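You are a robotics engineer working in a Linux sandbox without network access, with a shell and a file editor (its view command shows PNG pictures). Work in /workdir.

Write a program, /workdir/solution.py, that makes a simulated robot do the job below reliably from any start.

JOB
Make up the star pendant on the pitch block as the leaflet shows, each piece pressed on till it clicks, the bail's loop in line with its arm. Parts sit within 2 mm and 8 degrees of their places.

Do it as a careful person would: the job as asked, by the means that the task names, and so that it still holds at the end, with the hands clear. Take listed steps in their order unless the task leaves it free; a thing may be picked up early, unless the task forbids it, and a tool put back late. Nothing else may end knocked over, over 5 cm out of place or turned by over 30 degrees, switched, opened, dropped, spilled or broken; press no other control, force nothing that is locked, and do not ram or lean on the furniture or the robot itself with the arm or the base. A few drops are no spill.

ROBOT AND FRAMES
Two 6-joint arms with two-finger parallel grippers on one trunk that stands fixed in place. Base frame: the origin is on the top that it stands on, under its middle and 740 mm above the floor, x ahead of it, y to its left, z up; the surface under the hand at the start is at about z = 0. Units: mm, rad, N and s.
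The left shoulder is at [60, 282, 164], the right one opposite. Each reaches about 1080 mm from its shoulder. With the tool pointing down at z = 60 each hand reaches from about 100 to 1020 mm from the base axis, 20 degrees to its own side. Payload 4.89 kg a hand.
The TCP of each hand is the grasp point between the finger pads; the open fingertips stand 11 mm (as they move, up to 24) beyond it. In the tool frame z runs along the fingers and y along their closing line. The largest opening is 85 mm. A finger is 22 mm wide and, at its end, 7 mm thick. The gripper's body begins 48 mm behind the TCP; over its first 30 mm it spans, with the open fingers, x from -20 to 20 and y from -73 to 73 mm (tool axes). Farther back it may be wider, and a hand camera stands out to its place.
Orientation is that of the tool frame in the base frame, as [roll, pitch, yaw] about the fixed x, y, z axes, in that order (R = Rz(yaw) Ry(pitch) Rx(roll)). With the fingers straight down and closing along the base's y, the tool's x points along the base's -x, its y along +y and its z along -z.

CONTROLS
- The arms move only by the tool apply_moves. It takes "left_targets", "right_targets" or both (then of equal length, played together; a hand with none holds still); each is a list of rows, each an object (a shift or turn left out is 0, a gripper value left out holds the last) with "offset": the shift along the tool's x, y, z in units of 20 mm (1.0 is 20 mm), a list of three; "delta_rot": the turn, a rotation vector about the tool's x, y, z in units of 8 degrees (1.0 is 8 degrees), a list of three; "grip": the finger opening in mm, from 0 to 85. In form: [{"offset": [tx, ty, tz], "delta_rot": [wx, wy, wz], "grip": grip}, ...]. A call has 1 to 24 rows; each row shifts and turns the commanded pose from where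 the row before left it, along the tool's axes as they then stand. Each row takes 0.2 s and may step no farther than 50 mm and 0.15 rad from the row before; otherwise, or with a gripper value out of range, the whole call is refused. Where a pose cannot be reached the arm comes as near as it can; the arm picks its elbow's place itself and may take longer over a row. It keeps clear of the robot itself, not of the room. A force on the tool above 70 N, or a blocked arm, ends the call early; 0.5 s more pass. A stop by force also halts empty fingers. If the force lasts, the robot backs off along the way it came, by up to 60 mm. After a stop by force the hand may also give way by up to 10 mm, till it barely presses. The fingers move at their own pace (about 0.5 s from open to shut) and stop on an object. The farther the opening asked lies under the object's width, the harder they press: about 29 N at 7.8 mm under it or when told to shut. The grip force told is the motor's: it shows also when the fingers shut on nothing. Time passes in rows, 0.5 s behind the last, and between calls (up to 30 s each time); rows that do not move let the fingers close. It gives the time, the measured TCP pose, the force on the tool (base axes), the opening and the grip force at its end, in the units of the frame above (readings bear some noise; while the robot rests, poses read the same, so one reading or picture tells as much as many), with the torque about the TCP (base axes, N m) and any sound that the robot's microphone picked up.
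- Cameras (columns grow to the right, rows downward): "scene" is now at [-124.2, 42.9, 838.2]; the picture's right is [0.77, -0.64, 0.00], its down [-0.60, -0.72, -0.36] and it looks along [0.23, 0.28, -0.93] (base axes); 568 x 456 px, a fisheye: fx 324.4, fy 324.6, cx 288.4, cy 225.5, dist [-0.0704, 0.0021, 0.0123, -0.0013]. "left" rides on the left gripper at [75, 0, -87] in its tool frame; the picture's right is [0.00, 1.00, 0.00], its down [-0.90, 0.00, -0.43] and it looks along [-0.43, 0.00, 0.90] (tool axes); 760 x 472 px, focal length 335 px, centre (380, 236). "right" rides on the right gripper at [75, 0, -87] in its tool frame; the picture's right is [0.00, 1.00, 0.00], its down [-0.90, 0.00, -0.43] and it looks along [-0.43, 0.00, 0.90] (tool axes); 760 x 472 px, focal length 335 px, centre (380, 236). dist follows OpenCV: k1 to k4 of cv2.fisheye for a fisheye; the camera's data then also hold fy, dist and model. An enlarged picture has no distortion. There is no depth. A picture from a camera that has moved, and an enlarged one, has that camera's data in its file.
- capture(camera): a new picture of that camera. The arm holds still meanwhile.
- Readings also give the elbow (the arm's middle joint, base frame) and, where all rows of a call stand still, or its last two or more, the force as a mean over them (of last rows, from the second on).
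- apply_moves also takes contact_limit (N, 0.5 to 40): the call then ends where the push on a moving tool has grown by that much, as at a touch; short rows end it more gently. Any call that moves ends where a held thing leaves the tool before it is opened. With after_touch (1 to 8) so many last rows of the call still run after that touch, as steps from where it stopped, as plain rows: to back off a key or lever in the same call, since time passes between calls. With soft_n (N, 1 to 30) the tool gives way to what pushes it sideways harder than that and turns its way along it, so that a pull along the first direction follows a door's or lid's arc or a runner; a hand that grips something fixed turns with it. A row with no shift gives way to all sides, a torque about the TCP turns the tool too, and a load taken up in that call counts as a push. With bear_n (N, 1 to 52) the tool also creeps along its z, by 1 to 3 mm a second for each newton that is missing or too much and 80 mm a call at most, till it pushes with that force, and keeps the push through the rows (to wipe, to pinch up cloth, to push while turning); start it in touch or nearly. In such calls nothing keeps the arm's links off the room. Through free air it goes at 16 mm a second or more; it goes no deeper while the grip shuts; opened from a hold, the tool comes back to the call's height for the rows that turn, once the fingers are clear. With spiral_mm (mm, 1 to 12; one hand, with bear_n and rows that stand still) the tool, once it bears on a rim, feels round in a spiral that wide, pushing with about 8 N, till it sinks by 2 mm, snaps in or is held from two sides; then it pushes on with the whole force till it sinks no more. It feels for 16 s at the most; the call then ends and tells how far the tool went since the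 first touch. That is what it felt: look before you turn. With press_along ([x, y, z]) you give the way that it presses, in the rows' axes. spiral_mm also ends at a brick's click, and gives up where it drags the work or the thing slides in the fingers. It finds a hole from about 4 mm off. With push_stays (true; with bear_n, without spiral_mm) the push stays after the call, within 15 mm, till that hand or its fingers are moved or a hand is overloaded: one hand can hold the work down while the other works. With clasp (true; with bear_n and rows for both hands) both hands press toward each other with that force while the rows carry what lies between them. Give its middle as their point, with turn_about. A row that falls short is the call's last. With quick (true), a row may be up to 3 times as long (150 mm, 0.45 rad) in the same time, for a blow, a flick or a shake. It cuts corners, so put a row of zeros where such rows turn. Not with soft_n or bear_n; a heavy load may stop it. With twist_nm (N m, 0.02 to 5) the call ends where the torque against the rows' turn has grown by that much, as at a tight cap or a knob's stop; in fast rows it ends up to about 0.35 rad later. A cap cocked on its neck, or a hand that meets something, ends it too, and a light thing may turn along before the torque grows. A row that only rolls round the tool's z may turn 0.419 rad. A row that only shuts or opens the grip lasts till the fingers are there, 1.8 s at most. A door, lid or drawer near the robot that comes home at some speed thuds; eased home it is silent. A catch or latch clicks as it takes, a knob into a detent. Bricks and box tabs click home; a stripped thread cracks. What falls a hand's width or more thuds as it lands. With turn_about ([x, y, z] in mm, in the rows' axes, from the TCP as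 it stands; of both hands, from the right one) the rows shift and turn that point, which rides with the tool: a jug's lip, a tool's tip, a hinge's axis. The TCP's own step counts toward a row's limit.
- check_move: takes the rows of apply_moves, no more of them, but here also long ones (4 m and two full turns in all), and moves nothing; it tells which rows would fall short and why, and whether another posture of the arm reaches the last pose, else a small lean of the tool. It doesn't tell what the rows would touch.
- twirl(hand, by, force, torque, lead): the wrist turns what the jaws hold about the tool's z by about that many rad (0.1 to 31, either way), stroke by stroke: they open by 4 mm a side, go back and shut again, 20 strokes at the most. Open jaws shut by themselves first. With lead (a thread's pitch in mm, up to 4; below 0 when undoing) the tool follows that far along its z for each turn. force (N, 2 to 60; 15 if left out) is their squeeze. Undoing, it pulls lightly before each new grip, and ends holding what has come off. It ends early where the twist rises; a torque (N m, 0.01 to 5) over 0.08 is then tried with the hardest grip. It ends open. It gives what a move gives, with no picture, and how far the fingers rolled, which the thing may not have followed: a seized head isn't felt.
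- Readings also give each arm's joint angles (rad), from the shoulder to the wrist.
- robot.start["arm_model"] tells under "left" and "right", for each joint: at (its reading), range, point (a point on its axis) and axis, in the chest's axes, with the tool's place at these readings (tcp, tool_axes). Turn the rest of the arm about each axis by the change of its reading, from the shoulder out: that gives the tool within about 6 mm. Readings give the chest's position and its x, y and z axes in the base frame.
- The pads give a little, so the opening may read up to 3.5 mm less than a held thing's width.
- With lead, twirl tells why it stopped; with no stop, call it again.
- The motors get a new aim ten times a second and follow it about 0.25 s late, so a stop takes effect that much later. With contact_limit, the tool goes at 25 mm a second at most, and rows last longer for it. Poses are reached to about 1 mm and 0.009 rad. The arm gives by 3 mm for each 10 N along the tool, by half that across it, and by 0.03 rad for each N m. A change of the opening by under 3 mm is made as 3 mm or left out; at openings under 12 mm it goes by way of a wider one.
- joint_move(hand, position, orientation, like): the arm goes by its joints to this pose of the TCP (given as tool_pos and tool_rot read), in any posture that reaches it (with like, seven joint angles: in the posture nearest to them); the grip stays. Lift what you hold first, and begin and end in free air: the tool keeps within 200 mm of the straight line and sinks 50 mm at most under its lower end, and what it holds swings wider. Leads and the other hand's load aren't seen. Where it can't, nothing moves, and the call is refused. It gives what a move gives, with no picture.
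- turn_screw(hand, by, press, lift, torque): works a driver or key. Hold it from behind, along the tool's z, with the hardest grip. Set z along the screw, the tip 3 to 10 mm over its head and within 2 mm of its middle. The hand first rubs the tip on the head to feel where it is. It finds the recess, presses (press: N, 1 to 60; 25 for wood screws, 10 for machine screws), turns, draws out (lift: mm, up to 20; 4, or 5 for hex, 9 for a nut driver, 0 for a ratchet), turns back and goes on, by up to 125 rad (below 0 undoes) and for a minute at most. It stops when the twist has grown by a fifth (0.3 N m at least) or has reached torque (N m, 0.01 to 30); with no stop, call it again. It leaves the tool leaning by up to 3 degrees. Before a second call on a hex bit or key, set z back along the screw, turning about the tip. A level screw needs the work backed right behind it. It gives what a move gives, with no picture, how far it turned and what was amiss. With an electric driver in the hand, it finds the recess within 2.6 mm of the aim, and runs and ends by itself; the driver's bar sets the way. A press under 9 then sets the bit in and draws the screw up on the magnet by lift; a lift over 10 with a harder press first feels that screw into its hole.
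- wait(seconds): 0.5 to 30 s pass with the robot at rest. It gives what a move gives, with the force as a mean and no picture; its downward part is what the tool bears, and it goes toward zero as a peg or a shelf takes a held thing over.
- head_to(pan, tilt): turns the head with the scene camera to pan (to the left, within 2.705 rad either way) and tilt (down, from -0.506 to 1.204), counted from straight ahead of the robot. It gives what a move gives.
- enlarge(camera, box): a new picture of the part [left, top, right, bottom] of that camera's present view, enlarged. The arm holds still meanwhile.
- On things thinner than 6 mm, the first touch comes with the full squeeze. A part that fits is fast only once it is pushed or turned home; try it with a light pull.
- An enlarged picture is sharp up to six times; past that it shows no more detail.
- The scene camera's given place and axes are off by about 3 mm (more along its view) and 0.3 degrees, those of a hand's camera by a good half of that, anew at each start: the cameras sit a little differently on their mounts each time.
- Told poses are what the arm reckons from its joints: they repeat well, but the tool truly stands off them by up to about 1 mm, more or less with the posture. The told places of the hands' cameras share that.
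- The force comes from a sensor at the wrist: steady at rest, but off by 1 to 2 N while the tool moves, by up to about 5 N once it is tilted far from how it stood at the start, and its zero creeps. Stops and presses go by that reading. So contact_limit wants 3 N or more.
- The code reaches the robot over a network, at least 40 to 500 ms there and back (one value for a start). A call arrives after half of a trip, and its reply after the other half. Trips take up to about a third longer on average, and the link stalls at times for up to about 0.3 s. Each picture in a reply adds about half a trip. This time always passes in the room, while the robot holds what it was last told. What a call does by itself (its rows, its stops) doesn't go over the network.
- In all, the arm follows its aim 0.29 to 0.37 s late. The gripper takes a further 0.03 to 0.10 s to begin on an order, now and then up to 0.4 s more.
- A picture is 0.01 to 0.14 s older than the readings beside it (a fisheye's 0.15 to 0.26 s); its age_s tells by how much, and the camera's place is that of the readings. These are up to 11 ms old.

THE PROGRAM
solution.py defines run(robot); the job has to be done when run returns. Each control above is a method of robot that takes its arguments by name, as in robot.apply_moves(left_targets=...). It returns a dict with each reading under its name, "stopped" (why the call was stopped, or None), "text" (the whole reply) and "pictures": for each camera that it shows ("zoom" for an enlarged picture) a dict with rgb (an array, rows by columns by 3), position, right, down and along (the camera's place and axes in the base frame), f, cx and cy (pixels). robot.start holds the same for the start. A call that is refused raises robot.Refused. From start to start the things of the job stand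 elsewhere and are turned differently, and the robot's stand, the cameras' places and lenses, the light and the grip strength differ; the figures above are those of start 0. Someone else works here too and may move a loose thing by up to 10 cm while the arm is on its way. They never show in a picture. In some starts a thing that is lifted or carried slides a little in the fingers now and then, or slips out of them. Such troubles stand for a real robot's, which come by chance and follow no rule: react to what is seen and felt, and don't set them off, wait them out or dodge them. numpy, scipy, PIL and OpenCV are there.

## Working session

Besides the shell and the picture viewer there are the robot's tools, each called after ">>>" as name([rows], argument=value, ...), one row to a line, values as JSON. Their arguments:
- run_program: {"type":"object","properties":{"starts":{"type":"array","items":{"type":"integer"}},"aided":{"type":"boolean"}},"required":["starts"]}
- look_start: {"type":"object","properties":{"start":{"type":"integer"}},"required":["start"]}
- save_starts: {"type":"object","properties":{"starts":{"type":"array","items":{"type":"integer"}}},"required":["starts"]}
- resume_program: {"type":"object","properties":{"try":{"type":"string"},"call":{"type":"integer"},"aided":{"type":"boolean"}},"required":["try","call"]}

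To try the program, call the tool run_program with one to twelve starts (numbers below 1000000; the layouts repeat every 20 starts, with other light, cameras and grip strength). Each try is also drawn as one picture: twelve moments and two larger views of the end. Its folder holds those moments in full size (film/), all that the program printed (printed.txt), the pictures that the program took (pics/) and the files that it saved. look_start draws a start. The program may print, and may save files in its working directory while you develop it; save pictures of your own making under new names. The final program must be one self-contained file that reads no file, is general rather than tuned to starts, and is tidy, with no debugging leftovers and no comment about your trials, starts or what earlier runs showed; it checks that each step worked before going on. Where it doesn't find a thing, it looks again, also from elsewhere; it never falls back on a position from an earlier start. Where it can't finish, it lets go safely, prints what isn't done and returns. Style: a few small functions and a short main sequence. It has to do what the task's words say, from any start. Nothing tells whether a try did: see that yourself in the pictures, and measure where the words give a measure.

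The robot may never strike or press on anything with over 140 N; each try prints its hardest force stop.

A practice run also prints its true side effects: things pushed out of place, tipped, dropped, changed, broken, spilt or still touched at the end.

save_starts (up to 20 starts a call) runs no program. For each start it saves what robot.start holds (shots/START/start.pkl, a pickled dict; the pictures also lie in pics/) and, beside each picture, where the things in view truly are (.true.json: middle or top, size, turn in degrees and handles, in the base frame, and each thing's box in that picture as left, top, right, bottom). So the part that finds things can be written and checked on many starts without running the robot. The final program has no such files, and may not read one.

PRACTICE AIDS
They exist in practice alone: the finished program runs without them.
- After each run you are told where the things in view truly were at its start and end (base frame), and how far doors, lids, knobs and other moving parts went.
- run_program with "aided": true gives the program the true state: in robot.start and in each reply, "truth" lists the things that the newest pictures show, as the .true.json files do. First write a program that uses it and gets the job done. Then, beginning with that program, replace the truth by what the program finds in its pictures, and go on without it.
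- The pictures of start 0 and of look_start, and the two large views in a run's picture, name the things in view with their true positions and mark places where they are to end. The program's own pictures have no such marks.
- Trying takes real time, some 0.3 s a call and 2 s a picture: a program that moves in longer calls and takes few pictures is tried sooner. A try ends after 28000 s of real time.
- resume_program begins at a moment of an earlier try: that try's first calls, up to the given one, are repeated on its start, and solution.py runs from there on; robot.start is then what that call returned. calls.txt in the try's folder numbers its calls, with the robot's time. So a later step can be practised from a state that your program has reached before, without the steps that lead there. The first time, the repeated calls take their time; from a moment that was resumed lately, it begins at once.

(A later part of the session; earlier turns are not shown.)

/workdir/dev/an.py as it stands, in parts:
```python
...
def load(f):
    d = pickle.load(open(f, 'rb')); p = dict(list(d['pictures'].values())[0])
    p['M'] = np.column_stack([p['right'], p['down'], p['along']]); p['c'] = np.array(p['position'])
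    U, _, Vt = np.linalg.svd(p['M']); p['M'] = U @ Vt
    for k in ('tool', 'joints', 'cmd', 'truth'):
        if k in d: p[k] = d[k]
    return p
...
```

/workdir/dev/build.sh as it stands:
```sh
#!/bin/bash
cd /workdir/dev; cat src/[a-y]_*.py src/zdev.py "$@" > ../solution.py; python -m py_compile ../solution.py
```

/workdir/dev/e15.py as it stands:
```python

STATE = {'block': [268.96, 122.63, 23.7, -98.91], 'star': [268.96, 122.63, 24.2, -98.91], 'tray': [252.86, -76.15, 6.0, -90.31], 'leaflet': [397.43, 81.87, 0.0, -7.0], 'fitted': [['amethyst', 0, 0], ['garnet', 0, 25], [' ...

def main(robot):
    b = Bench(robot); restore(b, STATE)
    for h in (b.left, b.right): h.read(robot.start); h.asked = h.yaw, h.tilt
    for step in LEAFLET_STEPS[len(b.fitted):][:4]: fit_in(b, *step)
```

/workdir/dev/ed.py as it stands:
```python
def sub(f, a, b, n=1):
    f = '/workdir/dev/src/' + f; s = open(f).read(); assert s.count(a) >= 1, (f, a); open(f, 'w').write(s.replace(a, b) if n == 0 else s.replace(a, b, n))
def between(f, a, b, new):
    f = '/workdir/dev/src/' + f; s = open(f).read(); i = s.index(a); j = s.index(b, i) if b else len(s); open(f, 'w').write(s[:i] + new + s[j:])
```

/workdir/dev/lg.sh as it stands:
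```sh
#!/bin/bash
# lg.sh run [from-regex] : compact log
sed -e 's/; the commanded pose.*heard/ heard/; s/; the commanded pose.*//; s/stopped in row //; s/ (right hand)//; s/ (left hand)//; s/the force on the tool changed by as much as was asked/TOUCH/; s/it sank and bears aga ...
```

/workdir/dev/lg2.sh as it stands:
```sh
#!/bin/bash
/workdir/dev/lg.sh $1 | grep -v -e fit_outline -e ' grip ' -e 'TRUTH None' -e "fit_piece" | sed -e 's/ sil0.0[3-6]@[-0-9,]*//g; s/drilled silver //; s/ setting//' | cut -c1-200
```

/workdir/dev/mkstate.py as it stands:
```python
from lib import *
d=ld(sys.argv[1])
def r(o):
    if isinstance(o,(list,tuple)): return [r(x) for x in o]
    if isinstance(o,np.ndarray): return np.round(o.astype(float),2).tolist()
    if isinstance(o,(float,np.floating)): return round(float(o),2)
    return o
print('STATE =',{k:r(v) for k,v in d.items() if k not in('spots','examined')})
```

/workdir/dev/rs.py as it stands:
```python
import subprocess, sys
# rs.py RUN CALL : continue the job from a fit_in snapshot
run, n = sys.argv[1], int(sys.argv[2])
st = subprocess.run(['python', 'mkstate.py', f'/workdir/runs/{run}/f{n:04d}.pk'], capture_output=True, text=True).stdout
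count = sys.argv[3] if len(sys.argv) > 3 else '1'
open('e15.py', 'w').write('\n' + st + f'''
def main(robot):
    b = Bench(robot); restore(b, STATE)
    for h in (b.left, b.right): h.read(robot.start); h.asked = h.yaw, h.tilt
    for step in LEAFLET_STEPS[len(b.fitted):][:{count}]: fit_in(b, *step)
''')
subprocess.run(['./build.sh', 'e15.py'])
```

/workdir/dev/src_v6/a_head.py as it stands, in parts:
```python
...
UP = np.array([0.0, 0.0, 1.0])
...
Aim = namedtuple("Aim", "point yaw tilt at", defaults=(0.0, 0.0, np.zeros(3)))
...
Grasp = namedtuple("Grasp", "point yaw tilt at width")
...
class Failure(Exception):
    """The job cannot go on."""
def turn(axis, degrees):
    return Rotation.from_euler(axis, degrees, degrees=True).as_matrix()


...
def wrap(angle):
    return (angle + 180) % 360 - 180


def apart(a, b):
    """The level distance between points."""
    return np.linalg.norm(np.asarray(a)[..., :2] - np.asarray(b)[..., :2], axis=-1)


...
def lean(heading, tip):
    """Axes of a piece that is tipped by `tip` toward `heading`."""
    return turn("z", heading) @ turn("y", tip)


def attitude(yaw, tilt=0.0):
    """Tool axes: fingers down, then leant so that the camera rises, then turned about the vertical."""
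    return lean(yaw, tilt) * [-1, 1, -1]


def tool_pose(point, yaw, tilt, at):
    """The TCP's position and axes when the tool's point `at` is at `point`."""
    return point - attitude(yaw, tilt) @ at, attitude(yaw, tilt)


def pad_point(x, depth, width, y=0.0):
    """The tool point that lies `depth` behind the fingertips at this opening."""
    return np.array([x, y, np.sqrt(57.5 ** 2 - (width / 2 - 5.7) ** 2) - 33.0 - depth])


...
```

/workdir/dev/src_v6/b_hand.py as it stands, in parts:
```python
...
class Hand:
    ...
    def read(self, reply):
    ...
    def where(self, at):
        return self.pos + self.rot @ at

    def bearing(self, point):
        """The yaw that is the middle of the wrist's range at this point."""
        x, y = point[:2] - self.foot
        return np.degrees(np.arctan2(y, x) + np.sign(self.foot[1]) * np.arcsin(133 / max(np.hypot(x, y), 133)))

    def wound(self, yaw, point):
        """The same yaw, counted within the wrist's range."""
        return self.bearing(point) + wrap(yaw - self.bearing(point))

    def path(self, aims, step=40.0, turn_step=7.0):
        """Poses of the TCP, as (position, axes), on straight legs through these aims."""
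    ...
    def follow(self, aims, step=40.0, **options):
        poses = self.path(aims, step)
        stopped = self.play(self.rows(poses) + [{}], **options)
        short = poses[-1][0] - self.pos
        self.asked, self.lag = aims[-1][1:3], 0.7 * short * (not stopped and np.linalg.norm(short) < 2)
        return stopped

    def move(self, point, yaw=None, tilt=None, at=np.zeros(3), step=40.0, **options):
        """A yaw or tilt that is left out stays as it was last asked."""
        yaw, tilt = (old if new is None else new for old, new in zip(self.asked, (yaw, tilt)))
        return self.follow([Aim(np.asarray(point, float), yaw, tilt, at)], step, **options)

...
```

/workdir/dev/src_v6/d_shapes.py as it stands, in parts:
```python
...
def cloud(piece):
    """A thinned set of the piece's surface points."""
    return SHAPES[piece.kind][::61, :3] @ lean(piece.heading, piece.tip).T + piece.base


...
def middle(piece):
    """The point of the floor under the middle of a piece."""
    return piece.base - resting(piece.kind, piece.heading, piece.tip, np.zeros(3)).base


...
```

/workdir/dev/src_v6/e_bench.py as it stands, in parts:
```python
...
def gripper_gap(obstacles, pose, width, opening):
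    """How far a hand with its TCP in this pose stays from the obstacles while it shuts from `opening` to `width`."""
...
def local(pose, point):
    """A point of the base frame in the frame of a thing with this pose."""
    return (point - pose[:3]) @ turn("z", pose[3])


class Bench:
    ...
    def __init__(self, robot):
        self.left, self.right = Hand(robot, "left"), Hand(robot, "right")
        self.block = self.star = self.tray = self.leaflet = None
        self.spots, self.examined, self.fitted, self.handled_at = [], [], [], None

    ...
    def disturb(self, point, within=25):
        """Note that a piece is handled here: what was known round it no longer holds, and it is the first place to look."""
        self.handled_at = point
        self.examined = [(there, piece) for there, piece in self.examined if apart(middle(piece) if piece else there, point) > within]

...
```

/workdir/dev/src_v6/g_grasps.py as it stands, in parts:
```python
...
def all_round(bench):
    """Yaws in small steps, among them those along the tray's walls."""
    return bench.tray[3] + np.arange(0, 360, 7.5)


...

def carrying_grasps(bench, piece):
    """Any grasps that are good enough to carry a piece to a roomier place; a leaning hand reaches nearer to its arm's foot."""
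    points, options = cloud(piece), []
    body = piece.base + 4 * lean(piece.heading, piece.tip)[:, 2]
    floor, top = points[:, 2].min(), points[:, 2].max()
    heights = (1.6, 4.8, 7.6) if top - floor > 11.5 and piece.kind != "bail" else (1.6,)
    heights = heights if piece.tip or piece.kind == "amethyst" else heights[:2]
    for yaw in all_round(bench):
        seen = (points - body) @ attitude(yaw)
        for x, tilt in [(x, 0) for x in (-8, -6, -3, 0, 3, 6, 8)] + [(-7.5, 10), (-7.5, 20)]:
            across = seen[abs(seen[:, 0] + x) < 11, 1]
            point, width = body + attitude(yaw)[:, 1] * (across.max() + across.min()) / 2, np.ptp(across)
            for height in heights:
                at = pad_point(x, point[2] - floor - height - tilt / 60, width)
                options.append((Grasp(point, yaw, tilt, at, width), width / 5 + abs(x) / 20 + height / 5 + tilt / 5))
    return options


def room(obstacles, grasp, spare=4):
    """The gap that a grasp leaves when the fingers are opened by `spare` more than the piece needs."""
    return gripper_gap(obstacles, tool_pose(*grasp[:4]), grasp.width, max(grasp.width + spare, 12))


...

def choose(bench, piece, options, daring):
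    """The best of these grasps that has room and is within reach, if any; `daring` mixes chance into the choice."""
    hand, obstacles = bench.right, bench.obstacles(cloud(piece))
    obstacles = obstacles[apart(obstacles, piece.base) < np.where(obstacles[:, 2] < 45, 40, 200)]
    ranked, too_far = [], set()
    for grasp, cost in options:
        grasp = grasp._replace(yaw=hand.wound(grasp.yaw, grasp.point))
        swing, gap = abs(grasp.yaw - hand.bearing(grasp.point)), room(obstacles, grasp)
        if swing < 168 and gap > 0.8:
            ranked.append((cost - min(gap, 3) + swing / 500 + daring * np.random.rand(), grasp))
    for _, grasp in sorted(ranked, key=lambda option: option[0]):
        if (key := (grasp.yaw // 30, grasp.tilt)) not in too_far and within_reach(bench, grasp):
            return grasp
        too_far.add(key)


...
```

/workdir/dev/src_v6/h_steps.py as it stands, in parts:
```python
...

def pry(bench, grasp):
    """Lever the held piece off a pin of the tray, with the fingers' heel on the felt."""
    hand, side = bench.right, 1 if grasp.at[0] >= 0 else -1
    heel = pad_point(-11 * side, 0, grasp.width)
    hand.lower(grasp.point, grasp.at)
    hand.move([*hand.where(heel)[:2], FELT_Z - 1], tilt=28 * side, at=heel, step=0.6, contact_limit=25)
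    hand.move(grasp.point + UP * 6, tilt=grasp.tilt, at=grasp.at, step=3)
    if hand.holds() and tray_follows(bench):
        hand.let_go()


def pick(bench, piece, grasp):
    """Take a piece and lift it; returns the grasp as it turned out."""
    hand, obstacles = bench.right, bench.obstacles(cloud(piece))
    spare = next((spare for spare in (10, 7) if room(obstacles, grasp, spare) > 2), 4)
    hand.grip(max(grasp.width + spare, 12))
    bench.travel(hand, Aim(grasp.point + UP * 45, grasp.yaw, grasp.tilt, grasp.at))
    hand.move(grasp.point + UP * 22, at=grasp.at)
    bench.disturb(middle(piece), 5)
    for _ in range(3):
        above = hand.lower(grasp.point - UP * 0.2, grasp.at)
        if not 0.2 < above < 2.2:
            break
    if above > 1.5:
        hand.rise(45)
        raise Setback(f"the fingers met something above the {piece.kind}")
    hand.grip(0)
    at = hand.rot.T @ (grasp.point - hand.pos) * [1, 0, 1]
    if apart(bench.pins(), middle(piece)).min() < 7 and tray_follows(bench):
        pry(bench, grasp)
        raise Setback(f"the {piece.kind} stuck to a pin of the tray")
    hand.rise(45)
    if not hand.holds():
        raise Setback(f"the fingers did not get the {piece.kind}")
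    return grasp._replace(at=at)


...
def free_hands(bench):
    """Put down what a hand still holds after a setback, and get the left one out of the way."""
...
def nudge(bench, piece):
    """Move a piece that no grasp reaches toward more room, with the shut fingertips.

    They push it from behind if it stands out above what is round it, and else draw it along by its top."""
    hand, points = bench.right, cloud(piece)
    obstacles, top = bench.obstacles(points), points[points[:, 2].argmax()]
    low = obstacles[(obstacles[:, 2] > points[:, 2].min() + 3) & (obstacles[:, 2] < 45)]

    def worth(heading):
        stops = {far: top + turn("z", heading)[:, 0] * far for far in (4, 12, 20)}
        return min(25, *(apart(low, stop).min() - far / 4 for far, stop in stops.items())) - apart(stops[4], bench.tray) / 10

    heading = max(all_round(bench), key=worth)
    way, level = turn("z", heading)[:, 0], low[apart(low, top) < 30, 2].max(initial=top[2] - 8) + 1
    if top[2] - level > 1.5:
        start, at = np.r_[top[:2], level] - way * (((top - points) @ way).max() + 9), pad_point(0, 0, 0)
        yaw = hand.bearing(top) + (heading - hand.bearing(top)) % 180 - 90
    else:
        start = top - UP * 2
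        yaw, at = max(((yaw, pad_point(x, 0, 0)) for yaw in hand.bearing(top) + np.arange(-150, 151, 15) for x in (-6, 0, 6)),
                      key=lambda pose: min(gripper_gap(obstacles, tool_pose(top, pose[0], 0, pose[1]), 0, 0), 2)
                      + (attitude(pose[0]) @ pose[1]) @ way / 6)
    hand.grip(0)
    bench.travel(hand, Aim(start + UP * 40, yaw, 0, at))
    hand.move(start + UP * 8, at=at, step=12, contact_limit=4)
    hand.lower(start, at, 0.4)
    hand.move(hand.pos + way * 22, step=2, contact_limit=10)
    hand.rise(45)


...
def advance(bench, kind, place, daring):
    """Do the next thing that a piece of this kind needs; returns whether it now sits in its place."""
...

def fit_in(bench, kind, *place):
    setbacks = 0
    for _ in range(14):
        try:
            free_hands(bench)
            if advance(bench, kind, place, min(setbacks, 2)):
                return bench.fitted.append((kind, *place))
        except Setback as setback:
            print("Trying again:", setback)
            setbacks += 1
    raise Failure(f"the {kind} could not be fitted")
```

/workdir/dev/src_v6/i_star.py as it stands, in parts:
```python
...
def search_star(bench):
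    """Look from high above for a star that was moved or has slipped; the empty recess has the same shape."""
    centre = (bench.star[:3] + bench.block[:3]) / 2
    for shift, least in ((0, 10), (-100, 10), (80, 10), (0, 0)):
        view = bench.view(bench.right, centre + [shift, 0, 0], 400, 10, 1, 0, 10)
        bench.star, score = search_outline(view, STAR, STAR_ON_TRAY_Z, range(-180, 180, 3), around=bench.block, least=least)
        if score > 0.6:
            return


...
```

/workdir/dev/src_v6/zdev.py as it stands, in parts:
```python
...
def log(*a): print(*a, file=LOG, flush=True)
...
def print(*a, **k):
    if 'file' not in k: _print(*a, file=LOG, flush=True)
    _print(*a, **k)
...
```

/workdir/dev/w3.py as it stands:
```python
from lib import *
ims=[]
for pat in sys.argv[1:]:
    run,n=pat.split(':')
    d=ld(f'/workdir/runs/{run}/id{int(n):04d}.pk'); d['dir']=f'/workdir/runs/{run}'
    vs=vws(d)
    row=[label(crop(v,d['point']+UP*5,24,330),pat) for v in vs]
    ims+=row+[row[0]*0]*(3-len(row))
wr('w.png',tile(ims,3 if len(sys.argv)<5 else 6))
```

```bash
cd /workdir/dev; python w3.py 038_start406:810 038_start417:322 038_start410:452; ls ../runs/038_start410 | grep id04; ./lg2.sh 038_start417 | grep -e "#3[01][0-9] scan"; python - <<'EOF'
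import pickle, glob
for run, lo in (('038_start417', 306), ('038_start406', 790)):
    f = next(f for f in sorted(glob.glob(f'/workdir/runs/{run}/t*.pk')) if int(f[-7:-3]) > lo)
    print([(t['name'][:6], t['centre'], t['yaw'], t['tilt']) for t in pickle.load(open(f, 'rb')) if t['size'][0] < 30 and t['centre'][2] < 25 or 'tray' in t['name']])
EOF
```

```text
id0427.pk
id0452.pk
id0480.pk
#310 scan [303.57 -73.93 6. ] tur0.66@355,-48 tur0.64@210,-166 gar0.54@373,-175 gar0.47@304,-10 sil0.44@318,-38 sil0.37@296,-46 sil0.30@272,-139 sil0.30@245,7 sil0.29@290,-90 sil0.18@389,123 sil0.12@3
[('garnet', [303.0, -12.0, 12.0], -90.0, 0), ('garnet', [372.0, -176.0, 6.0], 2.0, 0), ('turquo', [210.0, -167.0, 6.0], -126.0, 0), ('turquo', [354.0, -49.0, 12.0], -47.0, 0), ('moonst', [317.0, -39.0, 11.0], 85.0, 90), ('drille', [271.0, -140.0, 10.0], -171.0, 0), ('drille', [289.0, -91.0, 10.0], 75.0, 0), ('drille', [353.0, -175.0, 4.0], 3.0, 0), ('drille', [243.0, 6.0, 10.0], -104.0, 0), ('bail', [291.0, -50.0, 9.0], -95.0, 101), ('stone ', [303.0, -75.0, 7.0], -90.0, 0)]
[('bail', [364.0, 6.0, 9.0], 95.0, 101), ('stone ', [304.0, -75.0, 7.0], -90.0, 0)]
```

View /workdir/pics/w.png

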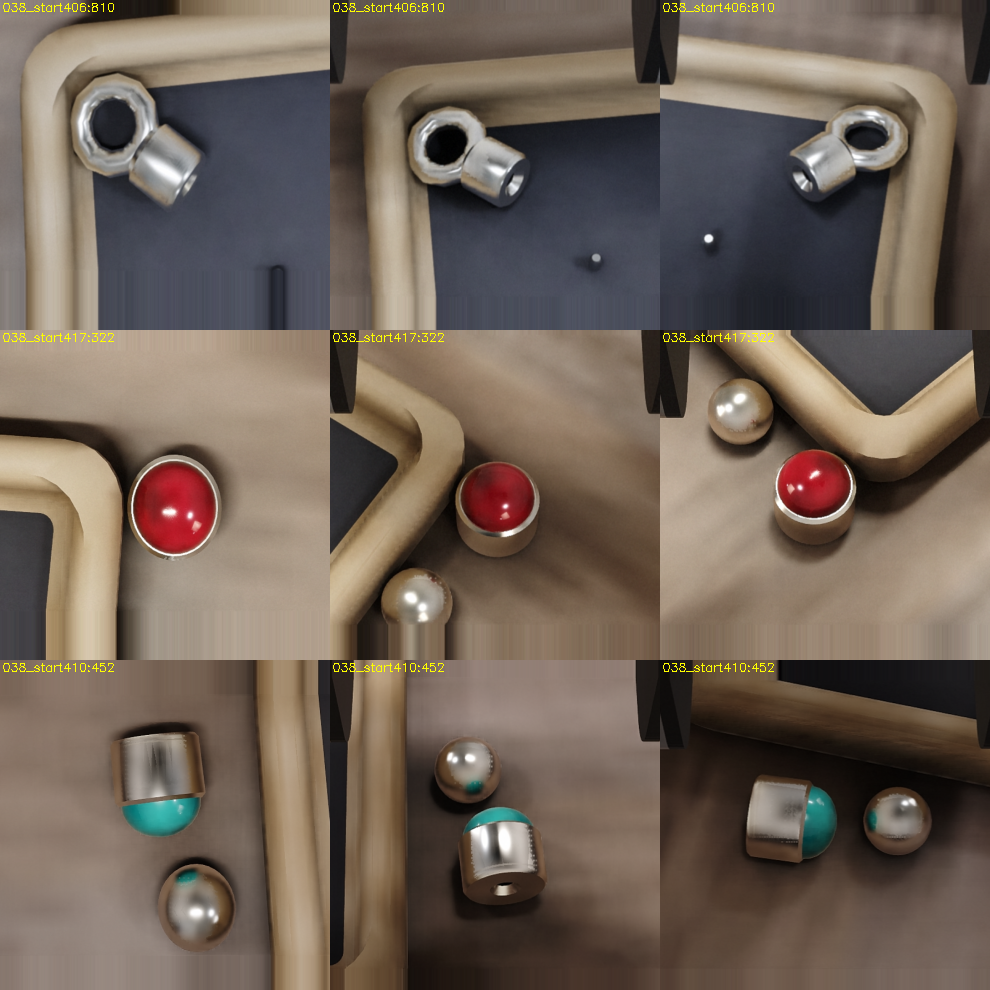

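```bash
cd /workdir/dev; cat > p2.py <<'EOF'
import re, glob, collections, numpy as np
num = r'(-?[\d.]+)'
rows = collections.defaultdict(list)
for f in sorted(glob.glob('/workdir/runs/0[23][0-9]_*/log.txt')):
    if int(f.split('/')[-2][:3]) < 25: continue
    L = open(f).read().split('\n')
    for i, l in enumerate(L):
        m = re.search(r'pick \((\w+), \[.*?\], ' + num + ', ' + num + r'\) \(\[.*?\], ' + num + ', ' + num + r', \[ *' + num + r' .*?\], ' + num, l)
        if not m: continue
        kind = m[1]; heading, tip, yaw, tilt, x, w = map(float, m.groups()[1:])
        nxt = next((k for k in L[i + 1:] if re.search(r'Trying again|scatter setback| identify |press_on|hand_over|SCATTERED| scan ', k)), '')
        bad = 'Trying' in nxt or 'setback' in nxt
        if 30 < tip < 150 and kind != 'ball':
            off = abs((yaw - heading + 90) % 180 - 90)
            rows['bail' if kind == 'bail' else 'ame' if kind == 'amethyst' else 'stone', int(off // 15 * 15)].append(bad)
        else: rows[kind[:4] + ('T' if tip else ''), abs(x) > 6.5].append(bad)
for k in sorted(rows): print(k, sum(rows[k]), '/', len(rows[k]), end=';  ')
print()
EOF
python p2.py; for r in ../runs/025* ../runs/034* ../runs/038*; do ./lg2.sh $(basename $r) | grep -v scan | grep -A6 " nudge " | grep -e nudge -e "'cl': 3.5" -e "'cl': 10" -e identify | grep -v 'identify.*None' | sed -e 's/identify.*TRUTH/=>/; s/#[0-9]* //; s/pos \[[-0-9.]*, [-0-9.]*,/z/; s/F \[[-0-9.]*, [-0-9.]*,/F/; s/w 0.0//' | tr '\n' ' ' | sed 's/t[0-9]* nudge/\n/g' | head -4 | cut -c1-220 | grep -v '^$' | sed "s/^/$(basename $r | cut -c10-) /"; echo -n; done | grep -v -e ^253 -e ^406
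```

```text
('ame', 0) 0 / 3;  ('amet', False) 5 / 46;  ('amet', True) 0 / 2;  ('ametT', False) 2 / 5;  ('bail', 0) 7 / 46;  ('bail', 15) 0 / 4;  ('bail', 30) 0 / 4;  ('bail', 45) 1 / 3;  ('bail', 60) 1 / 2;  ('bail', 75) 6 / 7;  ('ball', False) 23 / 155;  ('ball', True) 2 / 51;  ('ballT', False) 0 / 8;  ('ballT', True) 1 / 1;  ('garn', False) 7 / 70;  ('garn', True) 21 / 39;  ('moon', False) 5 / 37;  ('moon', True) 0 / 2;  ('stone', 0) 3 / 49;  ('stone', 15) 2 / 9;  ('stone', 30) 1 / 4;  ('stone', 45) 1 / 3;  ('stone', 60) 2 / 6;  ('stone', 75) 3 / 9;  ('turq', False) 9 / 77;  ('turq', True) 2 / 18;  
225  (garnet, [ 25.5 -63.71 0. ], 0, 0)  r {'cl': 3.5} z 64.2] F -0.3]    r {'cl': 3.5} z 64.2] F -0.3]   
225  (garnet, [ 24.83 -63.58 0. ], 0, 0)  r {'cl': 3.5} z 65.7] F -0.1]    r {'cl': 3.5} z 65.7] F -0.6]   
225  (garnet, [ 25.48 -63.77 0. ], 0, 0)  r {'cl': 3.5} z 65.7] F -0.2]    r {'cl': 3.5} z 65.7] F -0.1]   
236  (turquoise, [ 242.68 -157.09 6. ], 0, 0)  r {'cl': 3.5} z 41.7] F 1.3]  16: TOUCH   r {'cl': 10} z 41.7] F -0.8]   => ('turquoise', [243.0, -157.0, 12.0], -129.0, 0) 
236  (turquoise, [ 242.89 -156.97 6. ], 0, 0)  r {'cl': 3.5} z 41.8] F 0.7]  19: TOUCH   r {'cl': 10} z 41.6] F -0.3]   => ('turquoise', [243.0, -157.0, 12.0], -129.0, 0) 
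236  (turquoise, [ 242.72 -157.07 6. ], 0, 0)  r {'cl': 3.5} z 41.7] F 1.0]  19: TOUCH   r {'cl': 10} z 41.6] F -0.7]   => ('turquoise', [243.0, -157.0, 12.0], -127.0, 0) 
256  (turquoise, [ 242.42 -156.14 6. ], 0, 0)  r {'cl': 3.5} z 38.2] F 0.9]    r {'cl': 10} z 39.7] F 0.2]  9: TOUCH  => ('turquoise', [362.0, -86.0, 12.0], 167.0, 0) 
256  (turquoise, [ 244.16 -147.06 6. ], 0, 0)  r {'cl': 3.5} z 37.8] F 0.5]    r {'cl': 10} z 37.7] F 0.1]   => ('turquoise', [247.0, -130.0, 12.0], -131.0, 0) 
400  (ball, [ 363.9 -153. 6. ], 0, 0)  r {'cl': 3.5} z 38.7] F 0.1]  19: TOUCH   r {'cl': 10} z 39.6] F 2.1]   => ('ball', [361.0, -139.0, 10.0], 88.0, 145) 
403  (ball, [ 362.56 -250.59 6. ], 0, 0)  r {'cl': 3.5} z 38.4] F 0.5]  20: TOUCH   r {'cl': 10} z 39.1] F 2.6]   => ('ball', [345.0, -196.0, 10.0], -90.0, 0) 
405  (garnet, [ 144.83 -155.86 6. ], 0, 0)  r {'cl': 3.5} z 38.1] F -0.2]    r {'cl': 10} z 37.6] F -0.3]   => ('garnet', [203.0, -12.0, 12.0], -90.0, 0) 
408  (turquoise, [356.19 -1.54 6. ], 0, 0)  r {'cl': 3.5} z 38.2] F -1.0]    r {'cl': 10} z 37.4] F -1.1]   => ('turquoise', [354.0, -18.0, 12.0], -172.0, 0) 
410  (turquoise, [358.91 28.26 6. ], 189.00, 90)  r {'cl': 3.5} z 35.4] F 2.8]    r {'cl': 10} z 35.0] F 0.2]   => ('turquoise', [352.0, 34.0, 6.0], 94.0, 90) 
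411  (ball, [358.32 4.79 6. ], 0, 0)  r {'cl': 3.5} z 37.6] F 2.3]    r {'cl': 10} z 38.5] F 3.3]   => ('ball', [356.0, -44.0, 10.0], -155.0, 0) 
413  (turquoise, [285.74 5.9 6. ], 0, 0)  r {'cl': 3.5} z 41.5] F 0.2]  18: TOUCH   r {'cl': 10} z 41.6] F -0.6]   => ('turquoise', [286.0, 6.0, 12.0], -17.0, 0) 
413  (turquoise, [285.73 5.55 6. ], 0, 0)  r {'cl': 3.5} z 41.4] F 0.0]  23: TOUCH   r {'cl': 10} z 41.6] F -0.5]   => ('turquoise', [286.0, 6.0, 12.0], -17.0, 0) 
413  (turquoise, [285.91 5.53 6. ], 0, 0)  r {'cl': 3.5} z 41.2] F 2.7]    r {'cl': 10} z 42.4] F 3.9]   => ('turquoise', [211.0, -54.0, 12.0], 80.0, 0) 
414  (garnet, [ 216.81 -192.23 6. ], 22.50, 90)  r {'cl': 3.5} z 37.2] F 0.9]  19: TOUCH   r {'cl': 10} z 37.9] F 4.1]   => ('garnet', [211.0, -193.0, 6.0], -165.0, 0) 
417  (garnet, [ 371.44 -176.22 0. ], 0, 0)  r {'cl': 3.5} z 35.6] F 1.1]  23: TOUCH   r {'cl': 10} z 35.7] F 0.4]   => ('garnet', [372.0, -176.0, 6.0], 2.0, 0) 
417  (ball, [243.04 6.14 6. ], 0, 0)  r {'cl': 3.5} z 38.1] F 1.5]  21: TOUCH   r {'cl': 10} z 39.1] F 4.7]   => ('ball', [245.0, -5.0, 10.0], 133.0, 133) 
419  (turquoise, [192.83 -47.79 6. ], 0, 0)  r {'cl': 3.5} z 37.2] F 0.1]    r {'cl': 10} z 37.2] F -0.2]   => ('turquoise', [197.0, -65.0, 12.0], -150.0, 0) 
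419  (moonstone, [315.63 -46.03 10.92], 231.00, 90)  r {'cl': 3.5} z 37.2] F -0.1]    r {'cl': 10} z 36.7] F 1.1]   => ('moonstone', [306.0, -67.0, 11.0], -40.0, 90) 
```

```bash
cd /workdir/dev; cat > /tmp/e.py <<'EOF'
import sys; sys.path.insert(0, '/workdir/dev')
from ed import *
between('g_grasps.py', 'def carrying_grasps', 'def room', '''def carrying_grasps(bench, piece):
    """Any grasps that are good enough to carry a piece to a roomier place; a leaning hand reaches nearer to its arm's foot."""
    points, axis, options = cloud(piece), lean(piece.heading, piece.tip)[:, 2], []
    body, floor, top = piece.base + 4 * axis, points[:, 2].min(), points[:, 2].max()
    heights = (1.6, 4.8, 7.6) if top - floor > 11.5 and piece.kind != "bail" else (1.6,)
    heights = heights if piece.tip or piece.kind == "amethyst" else heights[:2]
    for yaw in all_round(bench):
        seen, endwise = (points - body) @ attitude(yaw), abs(attitude(yaw)[:, 1] @ axis)
        if piece.kind == "bail" and endwise > 0.72:
            continue
        by_the_edge = [-10.5, 10.5] * int(piece.kind != "ball" and abs(attitude(yaw)[:, 0] @ axis) > 0.95)
        for x, tilt in [(x, 0) for x in [-8, -6, -3, 0, 3, 6, 8] + by_the_edge] + [(-7.5, 10), (-7.5, 20)]:
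            across = seen[abs(seen[:, 0] + x) < 11, 1]
            point, width = body + attitude(yaw)[:, 1] * (across.max() + across.min()) / 2, np.ptp(across)
            for height in heights:
                at = pad_point(x, point[2] - floor - height - tilt / 60, width)
                options.append((Grasp(point, yaw, tilt, at, width), (width + height + tilt) / 5 + (x / 12) ** 2 + endwise))
    return options


''')
between('g_grasps.py', 'def choose', '    for _, grasp in sorted', '''def choose(bench, piece, options):
    """The best of these grasps that has room, is within reach and has not been tried twice already, if any."""
    hand, obstacles = bench.right, bench.obstacles(cloud(piece))
    obstacles = obstacles[apart(obstacles, piece.base) < np.where(obstacles[:, 2] < 45, 40, 200)]
    ranked, too_far = [], set()
    for grasp, cost in options:
        grasp = grasp._replace(yaw=hand.wound(grasp.yaw, grasp.point))
        swing, gap = abs(grasp.yaw - hand.bearing(grasp.point)), room(obstacles, grasp)
        tries = sum(apart(old.point, grasp.point) < 3 and abs(wrap(2 * (old.yaw - grasp.yaw))) < 36 for old in bench.tried)
        if swing < 168 and gap > 0.8 and tries < 2:
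            ranked.append((cost - min(gap, 3) + swing / 500 + 1.5 * tries, grasp))
''')
sub('e_bench.py', 'self.spots, self.examined, self.fitted, self.handled_at = [], [], [], None', 'self.spots, self.examined, self.fitted, self.tried, self.handled_at = [], [], [], [], None')
sub('h_steps.py', '''    bench.disturb(middle(piece), 5)
''', '''    bench.disturb(middle(piece), 5)
    bench.tried.append(grasp)
''')
sub('h_steps.py', '''        pry(bench, grasp)
''', '''        pry(bench, bench.tried.pop())
''')
sub('h_steps.py', ', daring)', ')', 0)
between('h_steps.py', 'def fit_in', None, '''def fit_in(bench, kind, *place):
    bench.tried = []
    for _ in range(20):
        try:
            free_hands(bench)
            if advance(bench, kind, place):
                return bench.fitted.append((kind, *place))
        except Setback as setback:
            print("Trying again:", setback)
    raise Failure(f"the {kind} could not be fitted")


''')
sub('h_steps.py', '''        start, at = np.r_[top[:2], level] - way * (((top - points) @ way).max() + 9), pad_point(0, 0, 0)
''', '''        start, at, preload = np.r_[top[:2], level] - way * (((top - points) @ way).max() + 9), pad_point(0, 0, 0), 0
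''')
sub('h_steps.py', '''        start = top - UP * 2
''', '''        start, preload = top - UP * 3.5, 1.2
''')
sub('h_steps.py', '''    hand.move(hand.pos + way * 22, step=2, contact_limit=10)
''', '''    hand.follow([Aim(hand.pos - UP * preload + way * far, yaw) for far in (0, 22)], 2, contact_limit=14)
''')
sub('i_star.py', 'if score > 0.6:', 'if score > 0.6 and local(bench.leaflet, bench.star)[0] < 0:')
EOF
python /tmp/e.py; grep -n daring src/*; tail -c 200 src/g_grasps.py | cat -A | tail -3; ./lg2.sh 038_start413 | grep -e "^===" | sed -n 4,5p;  ./lg2.sh 038_start410 | grep -e "^===" | sed -n '4,5p;11p'; python rs.py 038_start406 770 1
```

```text
    return max(points, key=worth)$
$
$
=== #354 t498 turquoise (25, 0)
=== #464 t656 turquoise (-25, 0)
=== #369 t603 turquoise (25, 0)
=== #410 t672 turquoise (-25, 0)
=== #892 t1524 bail (0, 55.5)
```

>>> resume_program(try="038_start406", call=770, aided=true)

```text
start 406: the program ran to its end; ended at 1346 s after 160 calls; force stops 0; side effects: none; picture: runs/039_start406/film.png
truly, at the start (base frame, mm): pitch block middle [303.0, 110.0, 12.0], turned -94.0 degrees; big silver star middle [337.0, 357.0, 17.0], turned -81.0 degrees; amethyst middle [249.0, -133.0, 15.0], turned 150.0 degrees; turquoise setting middle [392.0, -6.0, 6.0], turned -123.0 degrees; leaflet middle [549.0, 153.0, 133.0], turned -89.0 degrees; plate tray middle [338.0, 357.0, 7.0], turned -81.0 degrees; stone tray middle [303.0, -75.0, 7.0], turned -90.0 degrees
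truly, at the end (base frame, mm): pitch block middle [303.0, 110.0, 12.0], turned -94.0 degrees; big silver star middle [304.0, 110.0, 26.0], turned -94.0 degrees; amethyst middle [305.0, 110.0, 32.0], turned 69.0 degrees; garnet setting middle [330.0, 108.0, 30.0], turned -26.0 degrees; garnet setting middle [280.0, 112.0, 30.0], turned 50.0 degrees; turquoise setting middle [307.0, 135.0, 30.0], turned -41.0 degrees; turquoise setting middle [303.0, 85.0, 30.0], turned 32.0 degrees; moonstone setting middle [264.0, 113.0, 30.0], turned 104.0 degrees; drilled silver ball middle [302.0, 69.0, 28.0], turned -54.0 degrees; drilled silver ball middle [346.0, 107.0, 28.0], turned -28.0 degrees; drilled silver ball middle [308.0, 151.0, 28.0], turned -14.0 degrees; bail middle [360.0, 106.0, 34.0], turned -95.0 degrees; leaflet middle [549.0, 153.0, 133.0], turned -89.0 degrees; stone tray middle [304.0, -75.0, 7.0], turned -90.0 degrees; plate tray middle [338.0, 357.0, 7.0], turned -81.0 degrees
calls 160 sim 1346s real 203s
```

```bash
cd /workdir/dev; ls ../runs | tail -3; ./lg2.sh 039_start406 | grep -e nudge -e " pick " -e identify -e Trying -e "'cl': 14" -e snap | cut -c1-170; python rs.py 038_start417 306 1
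```

```text
038_start417
038_start419
039_start406
#17 identify silver [359. 2.29 6. ] -> (bail, [356.97 -1.8 11.44], 60.00, 101) TRUTH ('bail', [362.0, 7.0, 12.0], -147.0, 76)
#17 t1110 nudge (bail, [356.97 -1.8 11.44], 60.00, 101)
 #24 r {'cl': 14} pos [354.6, -16.1, 36.8] F [-0.7, -0.5, 0.4] w 0.0 
#41 identify silver [360.47 1.1 6. ] -> (bail, [358.63 -2.84 11.44], 60.00, 101) TRUTH ('bail', [364.0, 6.0, 9.0], 13.0, 101)
#41 t1151 nudge (bail, [358.63 -2.84 11.44], 60.00, 101)
 #47 r {'cl': 14} pos [356.1, -17.8, 36.8] F [-1.1, -1.5, 1.9] w 0.0 
#64 identify silver [360.39 0.04 6. ] -> (bail, [358.85 -2.74 11.44], 55.50, 101) TRUTH ('bail', [365.0, 5.0, 9.0], 9.0, 101)
#64 t1186 nudge (bail, [358.85 -2.74 11.44], 55.50, 101)
 #70 r {'cl': 14} pos [357.0, -16.0, 39.0] F [-1.2, -1.0, 8.6] w 0.0 
#87 identify silver [360.66 -0.77 6. ] -> (bail, [357.71 -3.58 11.44], 46.50, 101) TRUTH ('bail', [365.0, 4.0, 9.0], 0.0, 101)
#89 t1222 pick (bail, [357.71 -3.58 11.44], 46.50, 101) ([360.5 -0.85 10.67], 37.65, 0, [-10.5 0. 21.48], 8.73)
#122 identify silver [ 379.57 -310.75 0. ] -> (bail, [ 383.52 -307.71 5.44], 220.50, 101) TRUTH ('bail', [376.0, -314.0, 3.0], 174.0, 101)
#124 t1273 pick (bail, [ 383.52 -307.71 5.44], 220.50, 101) ([ 380.9 -309.94 4.77], 40.50, -11, [ 8.5 0. 21.48], 8.20)
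 #157 l {'bear_n': 16} pos [363.0, 105.7, 59.7] F [-0.5, -1.3, 15.2] w 4.0 heard: snap
```

>>> resume_program(try="038_start417", call=306, aided=true)

```text
start 417: the program ran to its end; ended at 627 s after 113 calls; force stops 0; side effects: none; picture: runs/040_start417/film.png
truly, at the start (base frame, mm): pitch block middle [319.0, 126.0, 12.0], turned 91.0 degrees; big silver star middle [301.0, 358.0, 17.0], turned -99.0 degrees; leaflet middle [519.0, 139.0, 133.0], turned -91.0 degrees; plate tray middle [302.0, 358.0, 7.0], turned -99.0 degrees; stone tray middle [303.0, -75.0, 7.0], turned -90.0 degrees
truly, at the end (base frame, mm): pitch block middle [319.0, 126.0, 12.0], turned 91.0 degrees; big silver star middle [318.0, 126.0, 26.0], turned 91.0 degrees; amethyst middle [317.0, 126.0, 32.0], turned -75.0 degrees; garnet setting middle [303.0, -12.0, 12.0], turned -90.0 degrees; garnet setting middle [292.0, 125.0, 30.0], turned -114.0 degrees; moonstone setting middle [317.0, -39.0, 11.0], turned 85.0 degrees; drilled silver ball middle [243.0, 6.0, 10.0], turned -104.0 degrees; bail middle [291.0, -50.0, 9.0], turned -95.0 degrees; stone tray middle [303.0, -75.0, 7.0], turned -90.0 degrees; leaflet middle [519.0, 139.0, 133.0], turned -91.0 degrees; plate tray middle [302.0, 358.0, 7.0], turned -99.0 degrees
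Trying again: the fingers met something above the garnet
Trying again: the fingers met something above the garnet
calls 113 sim 627s real 131s
```

```bash
cd /workdir/dev; ./lg2.sh 040_start417 | grep -e nudge -e " pick " -e identify -e Trying -e "'cl': 14" -e snap | cut -c1-170; ./lg2.sh 038_start413 | sed -n '/=== #354/,/=== #464/p' | grep -e nudge -e " pick " -e identify -e "scan" | cut -c1-150 | head -12; python rs.py 038_start413 354 1
```

```text
#16 identify garnet [ 373.19 -175.27 0. ] -> (garnet, [ 371.54 -176.37 0. ], 0, 0) TRUTH ('garnet', [372.0, -176.0, 6.0], 2.0, 0)
#18 t463 pick (garnet, [ 371.54 -176.37 0. ], 0, 0) ([ 371.54 -176.37 0. ], -90.02, 0, [ 8. 0. 26.5], 12.00)
Trying again: the fingers met something above the garnet
#41 identify garnet [ 372.65 -175.58 0. ] -> (garnet, [ 371.5 -176.33 0. ], 0, 0) TRUTH ('garnet', [372.0, -176.0, 6.0], 2.0, 0)
#43 t501 pick (garnet, [ 371.5 -176.33 0. ], 0, 0) ([ 371.5 -176.33 0. ], -90.02, 0, [ 8. 0. 26.5], 12.00)
Trying again: the fingers met something above the garnet
#66 identify garnet [ 372.49 -176.08 0. ] -> (garnet, [ 371.44 -176.28 0. ], 0, 0) TRUTH ('garnet', [372.0, -176.0, 6.0], 2.0, 0)
#66 t538 nudge (garnet, [ 371.44 -176.28 0. ], 0, 0)
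 #73 r {'cl': 14} pos [372.0, -203.7, 34.2] F [-0.4, 0.3, 0.6] w 0.0 
#90 identify garnet [ 372.68 -179.3 0. ] -> (garnet, [ 371.23 -180.05 0. ], 0, 0) TRUTH ('garnet', [371.0, -180.0, 6.0], 1.0, 0)
#92 t581 pick (garnet, [ 371.23 -180.05 0. ], 0, 0) ([ 371.23 -180.05 0. ], -59.94, 0, [ 8. 0. 26.5], 12.00)
 #110 r {'bear_n': 16} pos [283.3, 125.1, 49.0] F [-1.9, 1.0, 14.3] w 11.9 heard: snap
#359 scan [252.83 -76.09 6. ] tur0.68@286,5 tur0.62@210,-55 sil0.46@249,-66 sil0.39@206,-14 sil0.37@306,-148 sil0.36@194,-159 sil0.35@221,-146 sil0.34
#371 identify turquoise [285.89 5. 6. ] -> (turquoise, [285.74 5.9 6. ], 0, 0) TRUTH ('turquoise', [286.0, 6.0, 12.0], -17.0, 0)
#371 t517 nudge (turquoise, [285.74 5.9 6. ], 0, 0)
#382 scan [252.72 -76.13 6. ] tur0.69@285,6 tur0.62@210,-54 sil0.46@249,-65 sil0.37@305,-147 sil0.37@205,-14 sil0.36@194,-159 sil0.35@221,-145 sil0.34
#394 identify turquoise [285.38 5.65 6. ] -> (turquoise, [285.73 5.55 6. ], 0, 0) TRUTH ('turquoise', [286.0, 6.0, 12.0], -17.0, 0)
#394 t550 nudge (turquoise, [285.73 5.55 6. ], 0, 0)
#405 scan [252.16 -75.68 6. ] tur0.68@286,5 tur0.60@210,-54 sil0.47@249,-66 sil0.38@206,-14 sil0.37@306,-147 sil0.34@222,-145 sil0.34@313,5 sil0.34@19
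#417 identify turquoise [285.91 5.43 6. ] -> (turquoise, [285.91 5.53 6. ], 0, 0) TRUTH ('turquoise', [286.0, 6.0, 12.0], -17.0, 0)
#417 t584 nudge (turquoise, [285.91 5.53 6. ], 0, 0)
#428 scan [252.89 -75.69 6. ] tur0.61@211,-54 tur0.53@279,-9 sil0.47@250,-65 sil0.37@206,-14 sil0.37@306,-147 sil0.35@313,5 sil0.34@194,-159 sil0.34@2
#440 identify turquoise [211.05 -53.9 6. ] -> (turquoise, [210.4 -54.2 6. ], 0, 0) TRUTH ('turquoise', [211.0, -54.0, 12.0], 80.0, 0)
#442 t617 pick (turquoise, [210.4 -54.2 6. ], 0, 0) ([210.4 -54.2 6. ], 37.42, 0, [ 2. 0. 26.5], 12.00)
```

>>> resume_program(try="038_start413", call=354, aided=true)

```text
start 413: the program ran to its end; ended at 625 s after 89 calls; force stops 0; side effects: none; picture: runs/041_start413/film.png
truly, at the start (base frame, mm): pitch block middle [267.0, 124.0, 12.0], turned -99.0 degrees; big silver star middle [271.0, 309.0, 17.0], turned -88.0 degrees; leaflet middle [491.0, 65.0, 133.0], turned -97.0 degrees; plate tray middle [272.0, 309.0, 7.0], turned -88.0 degrees; stone tray middle [253.0, -75.0, 7.0], turned -90.0 degrees
truly, at the end (base frame, mm): pitch block middle [267.0, 124.0, 12.0], turned -99.0 degrees; big silver star middle [268.0, 124.0, 26.0], turned -99.0 degrees; amethyst middle [269.0, 124.0, 32.0], turned -24.0 degrees; garnet setting middle [294.0, 120.0, 30.0], turned -166.0 degrees; garnet setting middle [245.0, 128.0, 30.0], turned 113.0 degrees; turquoise setting middle [265.0, 99.0, 30.0], turned -65.0 degrees; moonstone setting middle [249.0, -65.0, 11.0], turned 136.0 degrees; stone tray middle [253.0, -75.0, 7.0], turned -90.0 degrees; leaflet middle [491.0, 65.0, 133.0], turned -97.0 degrees; plate tray middle [272.0, 309.0, 7.0], turned -88.0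 degrees
calls 89 sim 625s real 103s
```

```bash
cd /workdir/dev; ./lg2.sh 041_start413 | grep -e nudge -e " pick " -e identify -e Trying -e "'cl': 14" -e snap | cut -c1-170; ./lg2.sh 039_start406 | grep -A3 nudge | grep "cl" | cut -c1-100;  ./lg2.sh 040_start417 | grep -A3 nudge | grep "cl" | cut -c1-100
```

```text
#17 identify turquoise [285.75 5.89 6. ] -> (turquoise, [285.6 5.64 6. ], 0, 0) TRUTH ('turquoise', [286.0, 6.0, 12.0], -17.0, 0)
#17 t517 nudge (turquoise, [285.6 5.64 6. ], 0, 0)
 #23 r {'cl': 14} pos [274.5, -6.3, 39.7] F [0.6, 0.7, -0.4] w 0.0 
#40 identify turquoise [285.83 5.37 6. ] -> (turquoise, [285.48 5.62 6. ], 0, 0) TRUTH ('turquoise', [286.0, 6.0, 12.0], -17.0, 0)
#40 t552 nudge (turquoise, [285.48 5.62 6. ], 0, 0)
 #46 r {'cl': 14} pos [279.0, -9.3, 43.4] F [0.1, 0.7, 7.7] w 0.0 
#63 identify turquoise [210.4 -53.88 6. ] -> (turquoise, [210.5 -54.38 6. ], 0, 0) TRUTH ('turquoise', [211.0, -54.0, 12.0], 80.0, 0)
#65 t585 pick (turquoise, [210.5 -54.38 6. ], 0, 0) ([210.5 -54.38 6. ], 44.91, 0, [ 2. 0. 26.5], 12.00)
 #86 r {'bear_n': 16} pos [264.9, 97.1, 49.2] F [-2.0, -3.8, 13.1] w 12.0 heard: snap
 #22 r {'cl': 4} pos [358.1, 5.2, 43.6] F [-1.0, -0.5, 0.4] w 0.0 
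 #23 r {'cl': 3.5} pos [358.5, 5.2, 38.5] F [-0.8, -0.8, 1.3] w 0.0 19: TOUCH 
 #24 r {'cl': 14} pos [354.6, -16.1, 36.8] F [-0.7, -0.5, 0.4] w 0.0 
 #45 r {'cl': 4} pos [359.4, 4.2, 44.0] F [-0.9, -1.1, 0.8] w 0.0 
 #46 r {'cl': 3.5} pos [359.6, 4.5, 37.3] F [-0.9, -0.8, 1.5] w 0.0 22: TOUCH 
 #47 r {'cl': 14} pos [356.1, -17.8, 36.8] F [-1.1, -1.5, 1.9] w 0.0 
 #68 r {'cl': 4} pos [359.9, 5.2, 44.5] F [-1.5, -0.8, 0.6] w 0.0 
 #69 r {'cl': 3.5} pos [359.8, 4.9, 37.2] F [-1.1, -0.7, 1.2] w 0.0 23: TOUCH 
 #70 r {'cl': 14} pos [357.0, -16.0, 39.0] F [-1.2, -1.0, 8.6] w 0.0 
 #71 r {'cl': 4} pos [371.7, -182.3, 42.5] F [-0.4, 0.0, 0.6] w 0.0 
 #72 r {'cl': 3.5} pos [371.6, -182.5, 35.5] F [-0.6, -0.1, 1.1] w 0.0 21: TOUCH 
 #73 r {'cl': 14} pos [372.0, -203.7, 34.2] F [-0.4, 0.3, 0.6] w 0.0 
```

```bash
cd /workdir/dev; cat > /tmp/e.py <<'EOF'
import sys; sys.path.insert(0, '/workdir/dev')
from ed import *
between('h_steps.py', '    heading = max(all_round(bench), key=worth)', '        yaw, at = max(((yaw', '''    heading = max(all_round(bench), key=worth)
    way, yaw = turn("z", heading)[:, 0], hand.bearing(top) + (heading - hand.bearing(top)) % 180 - 90
    behind, at = top - way * (((top - points) @ way).max() + 9), pad_point(0, 0, 0)
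    starts = [start for start in behind - UP * np.arange(7, 1.4, -0.5)[:, None]
              if all(gripper_gap(obstacles, tool_pose(start + way * far, yaw, 0, at), 0, 0) > 0.9 for far in (0, 11, 22))]
    if starts:
        start, preload = starts[0], 0
    else:
        start, preload = top - UP * 3.5, 1.2
''')
EOF
python /tmp/e.py; sed -n '/^def nudge/,/^def roll_up/p' src/h_steps.py; python rs.py 038_start413 354 2
```

```text
def nudge(bench, piece):
    """Move a piece that no grasp reaches toward more room, with the shut fingertips.

    They push it from behind if it stands out above what is round it, and else draw it along by its top."""
    hand, points = bench.right, cloud(piece)
    obstacles, top = bench.obstacles(points), points[points[:, 2].argmax()]
    low = obstacles[(obstacles[:, 2] > points[:, 2].min() + 3) & (obstacles[:, 2] < 45)]

    def worth(heading):
        stops = {far: top + turn("z", heading)[:, 0] * far for far in (4, 12, 20)}
        return min(25, *(apart(low, stop).min() - far / 4 for far, stop in stops.items())) - apart(stops[4], bench.tray) / 10

    heading = max(all_round(bench), key=worth)
    way, yaw = turn("z", heading)[:, 0], hand.bearing(top) + (heading - hand.bearing(top)) % 180 - 90
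    behind, at = top - way * (((top - points) @ way).max() + 9), pad_point(0, 0, 0)
    starts = [start for start in behind - UP * np.arange(7, 1.4, -0.5)[:, None]
              if all(gripper_gap(obstacles, tool_pose(start + way * far, yaw, 0, at), 0, 0) > 0.9 for far in (0, 11, 22))]
    if starts:
        start, preload = starts[0], 0
    else:
        start, preload = top - UP * 3.5, 1.2
        yaw, at = max(((yaw, pad_point(x, 0, 0)) for yaw in hand.bearing(top) + np.arange(-150, 151, 15) for x in (-6, 0, 6)),
                      key=lambda pose: min(gripper_gap(obstacles, tool_pose(top, pose[0], 0, pose[1]), 0, 0), 2)
                      + (attitude(pose[0]) @ pose[1]) @ way / 6)
    hand.grip(0)
    bench.travel(hand, Aim(start + UP * 40, yaw, 0, at))
    hand.move(start + UP * 8, at=at, step=12, contact_limit=4)
    hand.lower(start, at, 0.4)
    hand.follow([Aim(hand.pos - UP * preload + way * far, yaw) for far in (0, 22)], 2, contact_limit=14)
    hand.rise(45)


def roll_upright(bench, ball):
```

>>> resume_program(try="038_start413", call=354, aided=true)

```text
start 413: the program ran to its end; ended at 689 s after 134 calls; force stops 0; side effects: none; picture: runs/042_start413/film.png
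truly, at the start (base frame, mm): pitch block middle [267.0, 124.0, 12.0], turned -99.0 degrees; big silver star middle [271.0, 309.0, 17.0], turned -88.0 degrees; leaflet middle [491.0, 65.0, 133.0], turned -97.0 degrees; plate tray middle [272.0, 309.0, 7.0], turned -88.0 degrees; stone tray middle [253.0, -75.0, 7.0], turned -90.0 degrees
truly, at the end (base frame, mm): pitch block middle [267.0, 124.0, 12.0], turned -99.0 degrees; big silver star middle [269.0, 124.0, 26.0], turned -99.0 degrees; amethyst middle [270.0, 124.0, 32.0], turned -25.0 degrees; garnet setting middle [294.0, 120.0, 30.0], turned -166.0 degrees; garnet setting middle [245.0, 127.0, 30.0], turned 113.0 degrees; turquoise setting middle [266.0, 99.0, 30.0], turned -65.0 degrees; turquoise setting middle [273.0, 148.0, 30.0], turned -47.0 degrees; plate tray middle [272.0, 309.0, 7.0], turned -88.0 degrees; leaflet middle [491.0, 65.0, 133.0], turned -97.0 degrees; stone tray middle [253.0, -75.0, 7.0], turned -90.0 degrees
calls 134 sim 689s real 187s
```

```bash
cd /workdir/dev; ./lg2.sh 042_start413 | grep -e nudge -e Trying -e "'cl': 14" -e snap | cut -c1-130; rm -rf src_v7; cp -r src src_v7; ./build.sh e30.py
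```

```text
#17 t517 nudge (turquoise, [285.64 5.78 6. ], 0, 0)
 #23 r {'cl': 14} pos [275.4, -5.0, 41.2] F [1.6, 1.1, 2.6] w 0.0 
 #61 r {'bear_n': 16} pos [265.0, 96.8, 49.1] F [-3.3, -4.1, 14.7] w 12.0 heard: snap
 #131 r {'bear_n': 16} pos [273.3, 151.2, 49.0] F [-3.0, -2.5, 14.4] w 12.0 heard: snap
```

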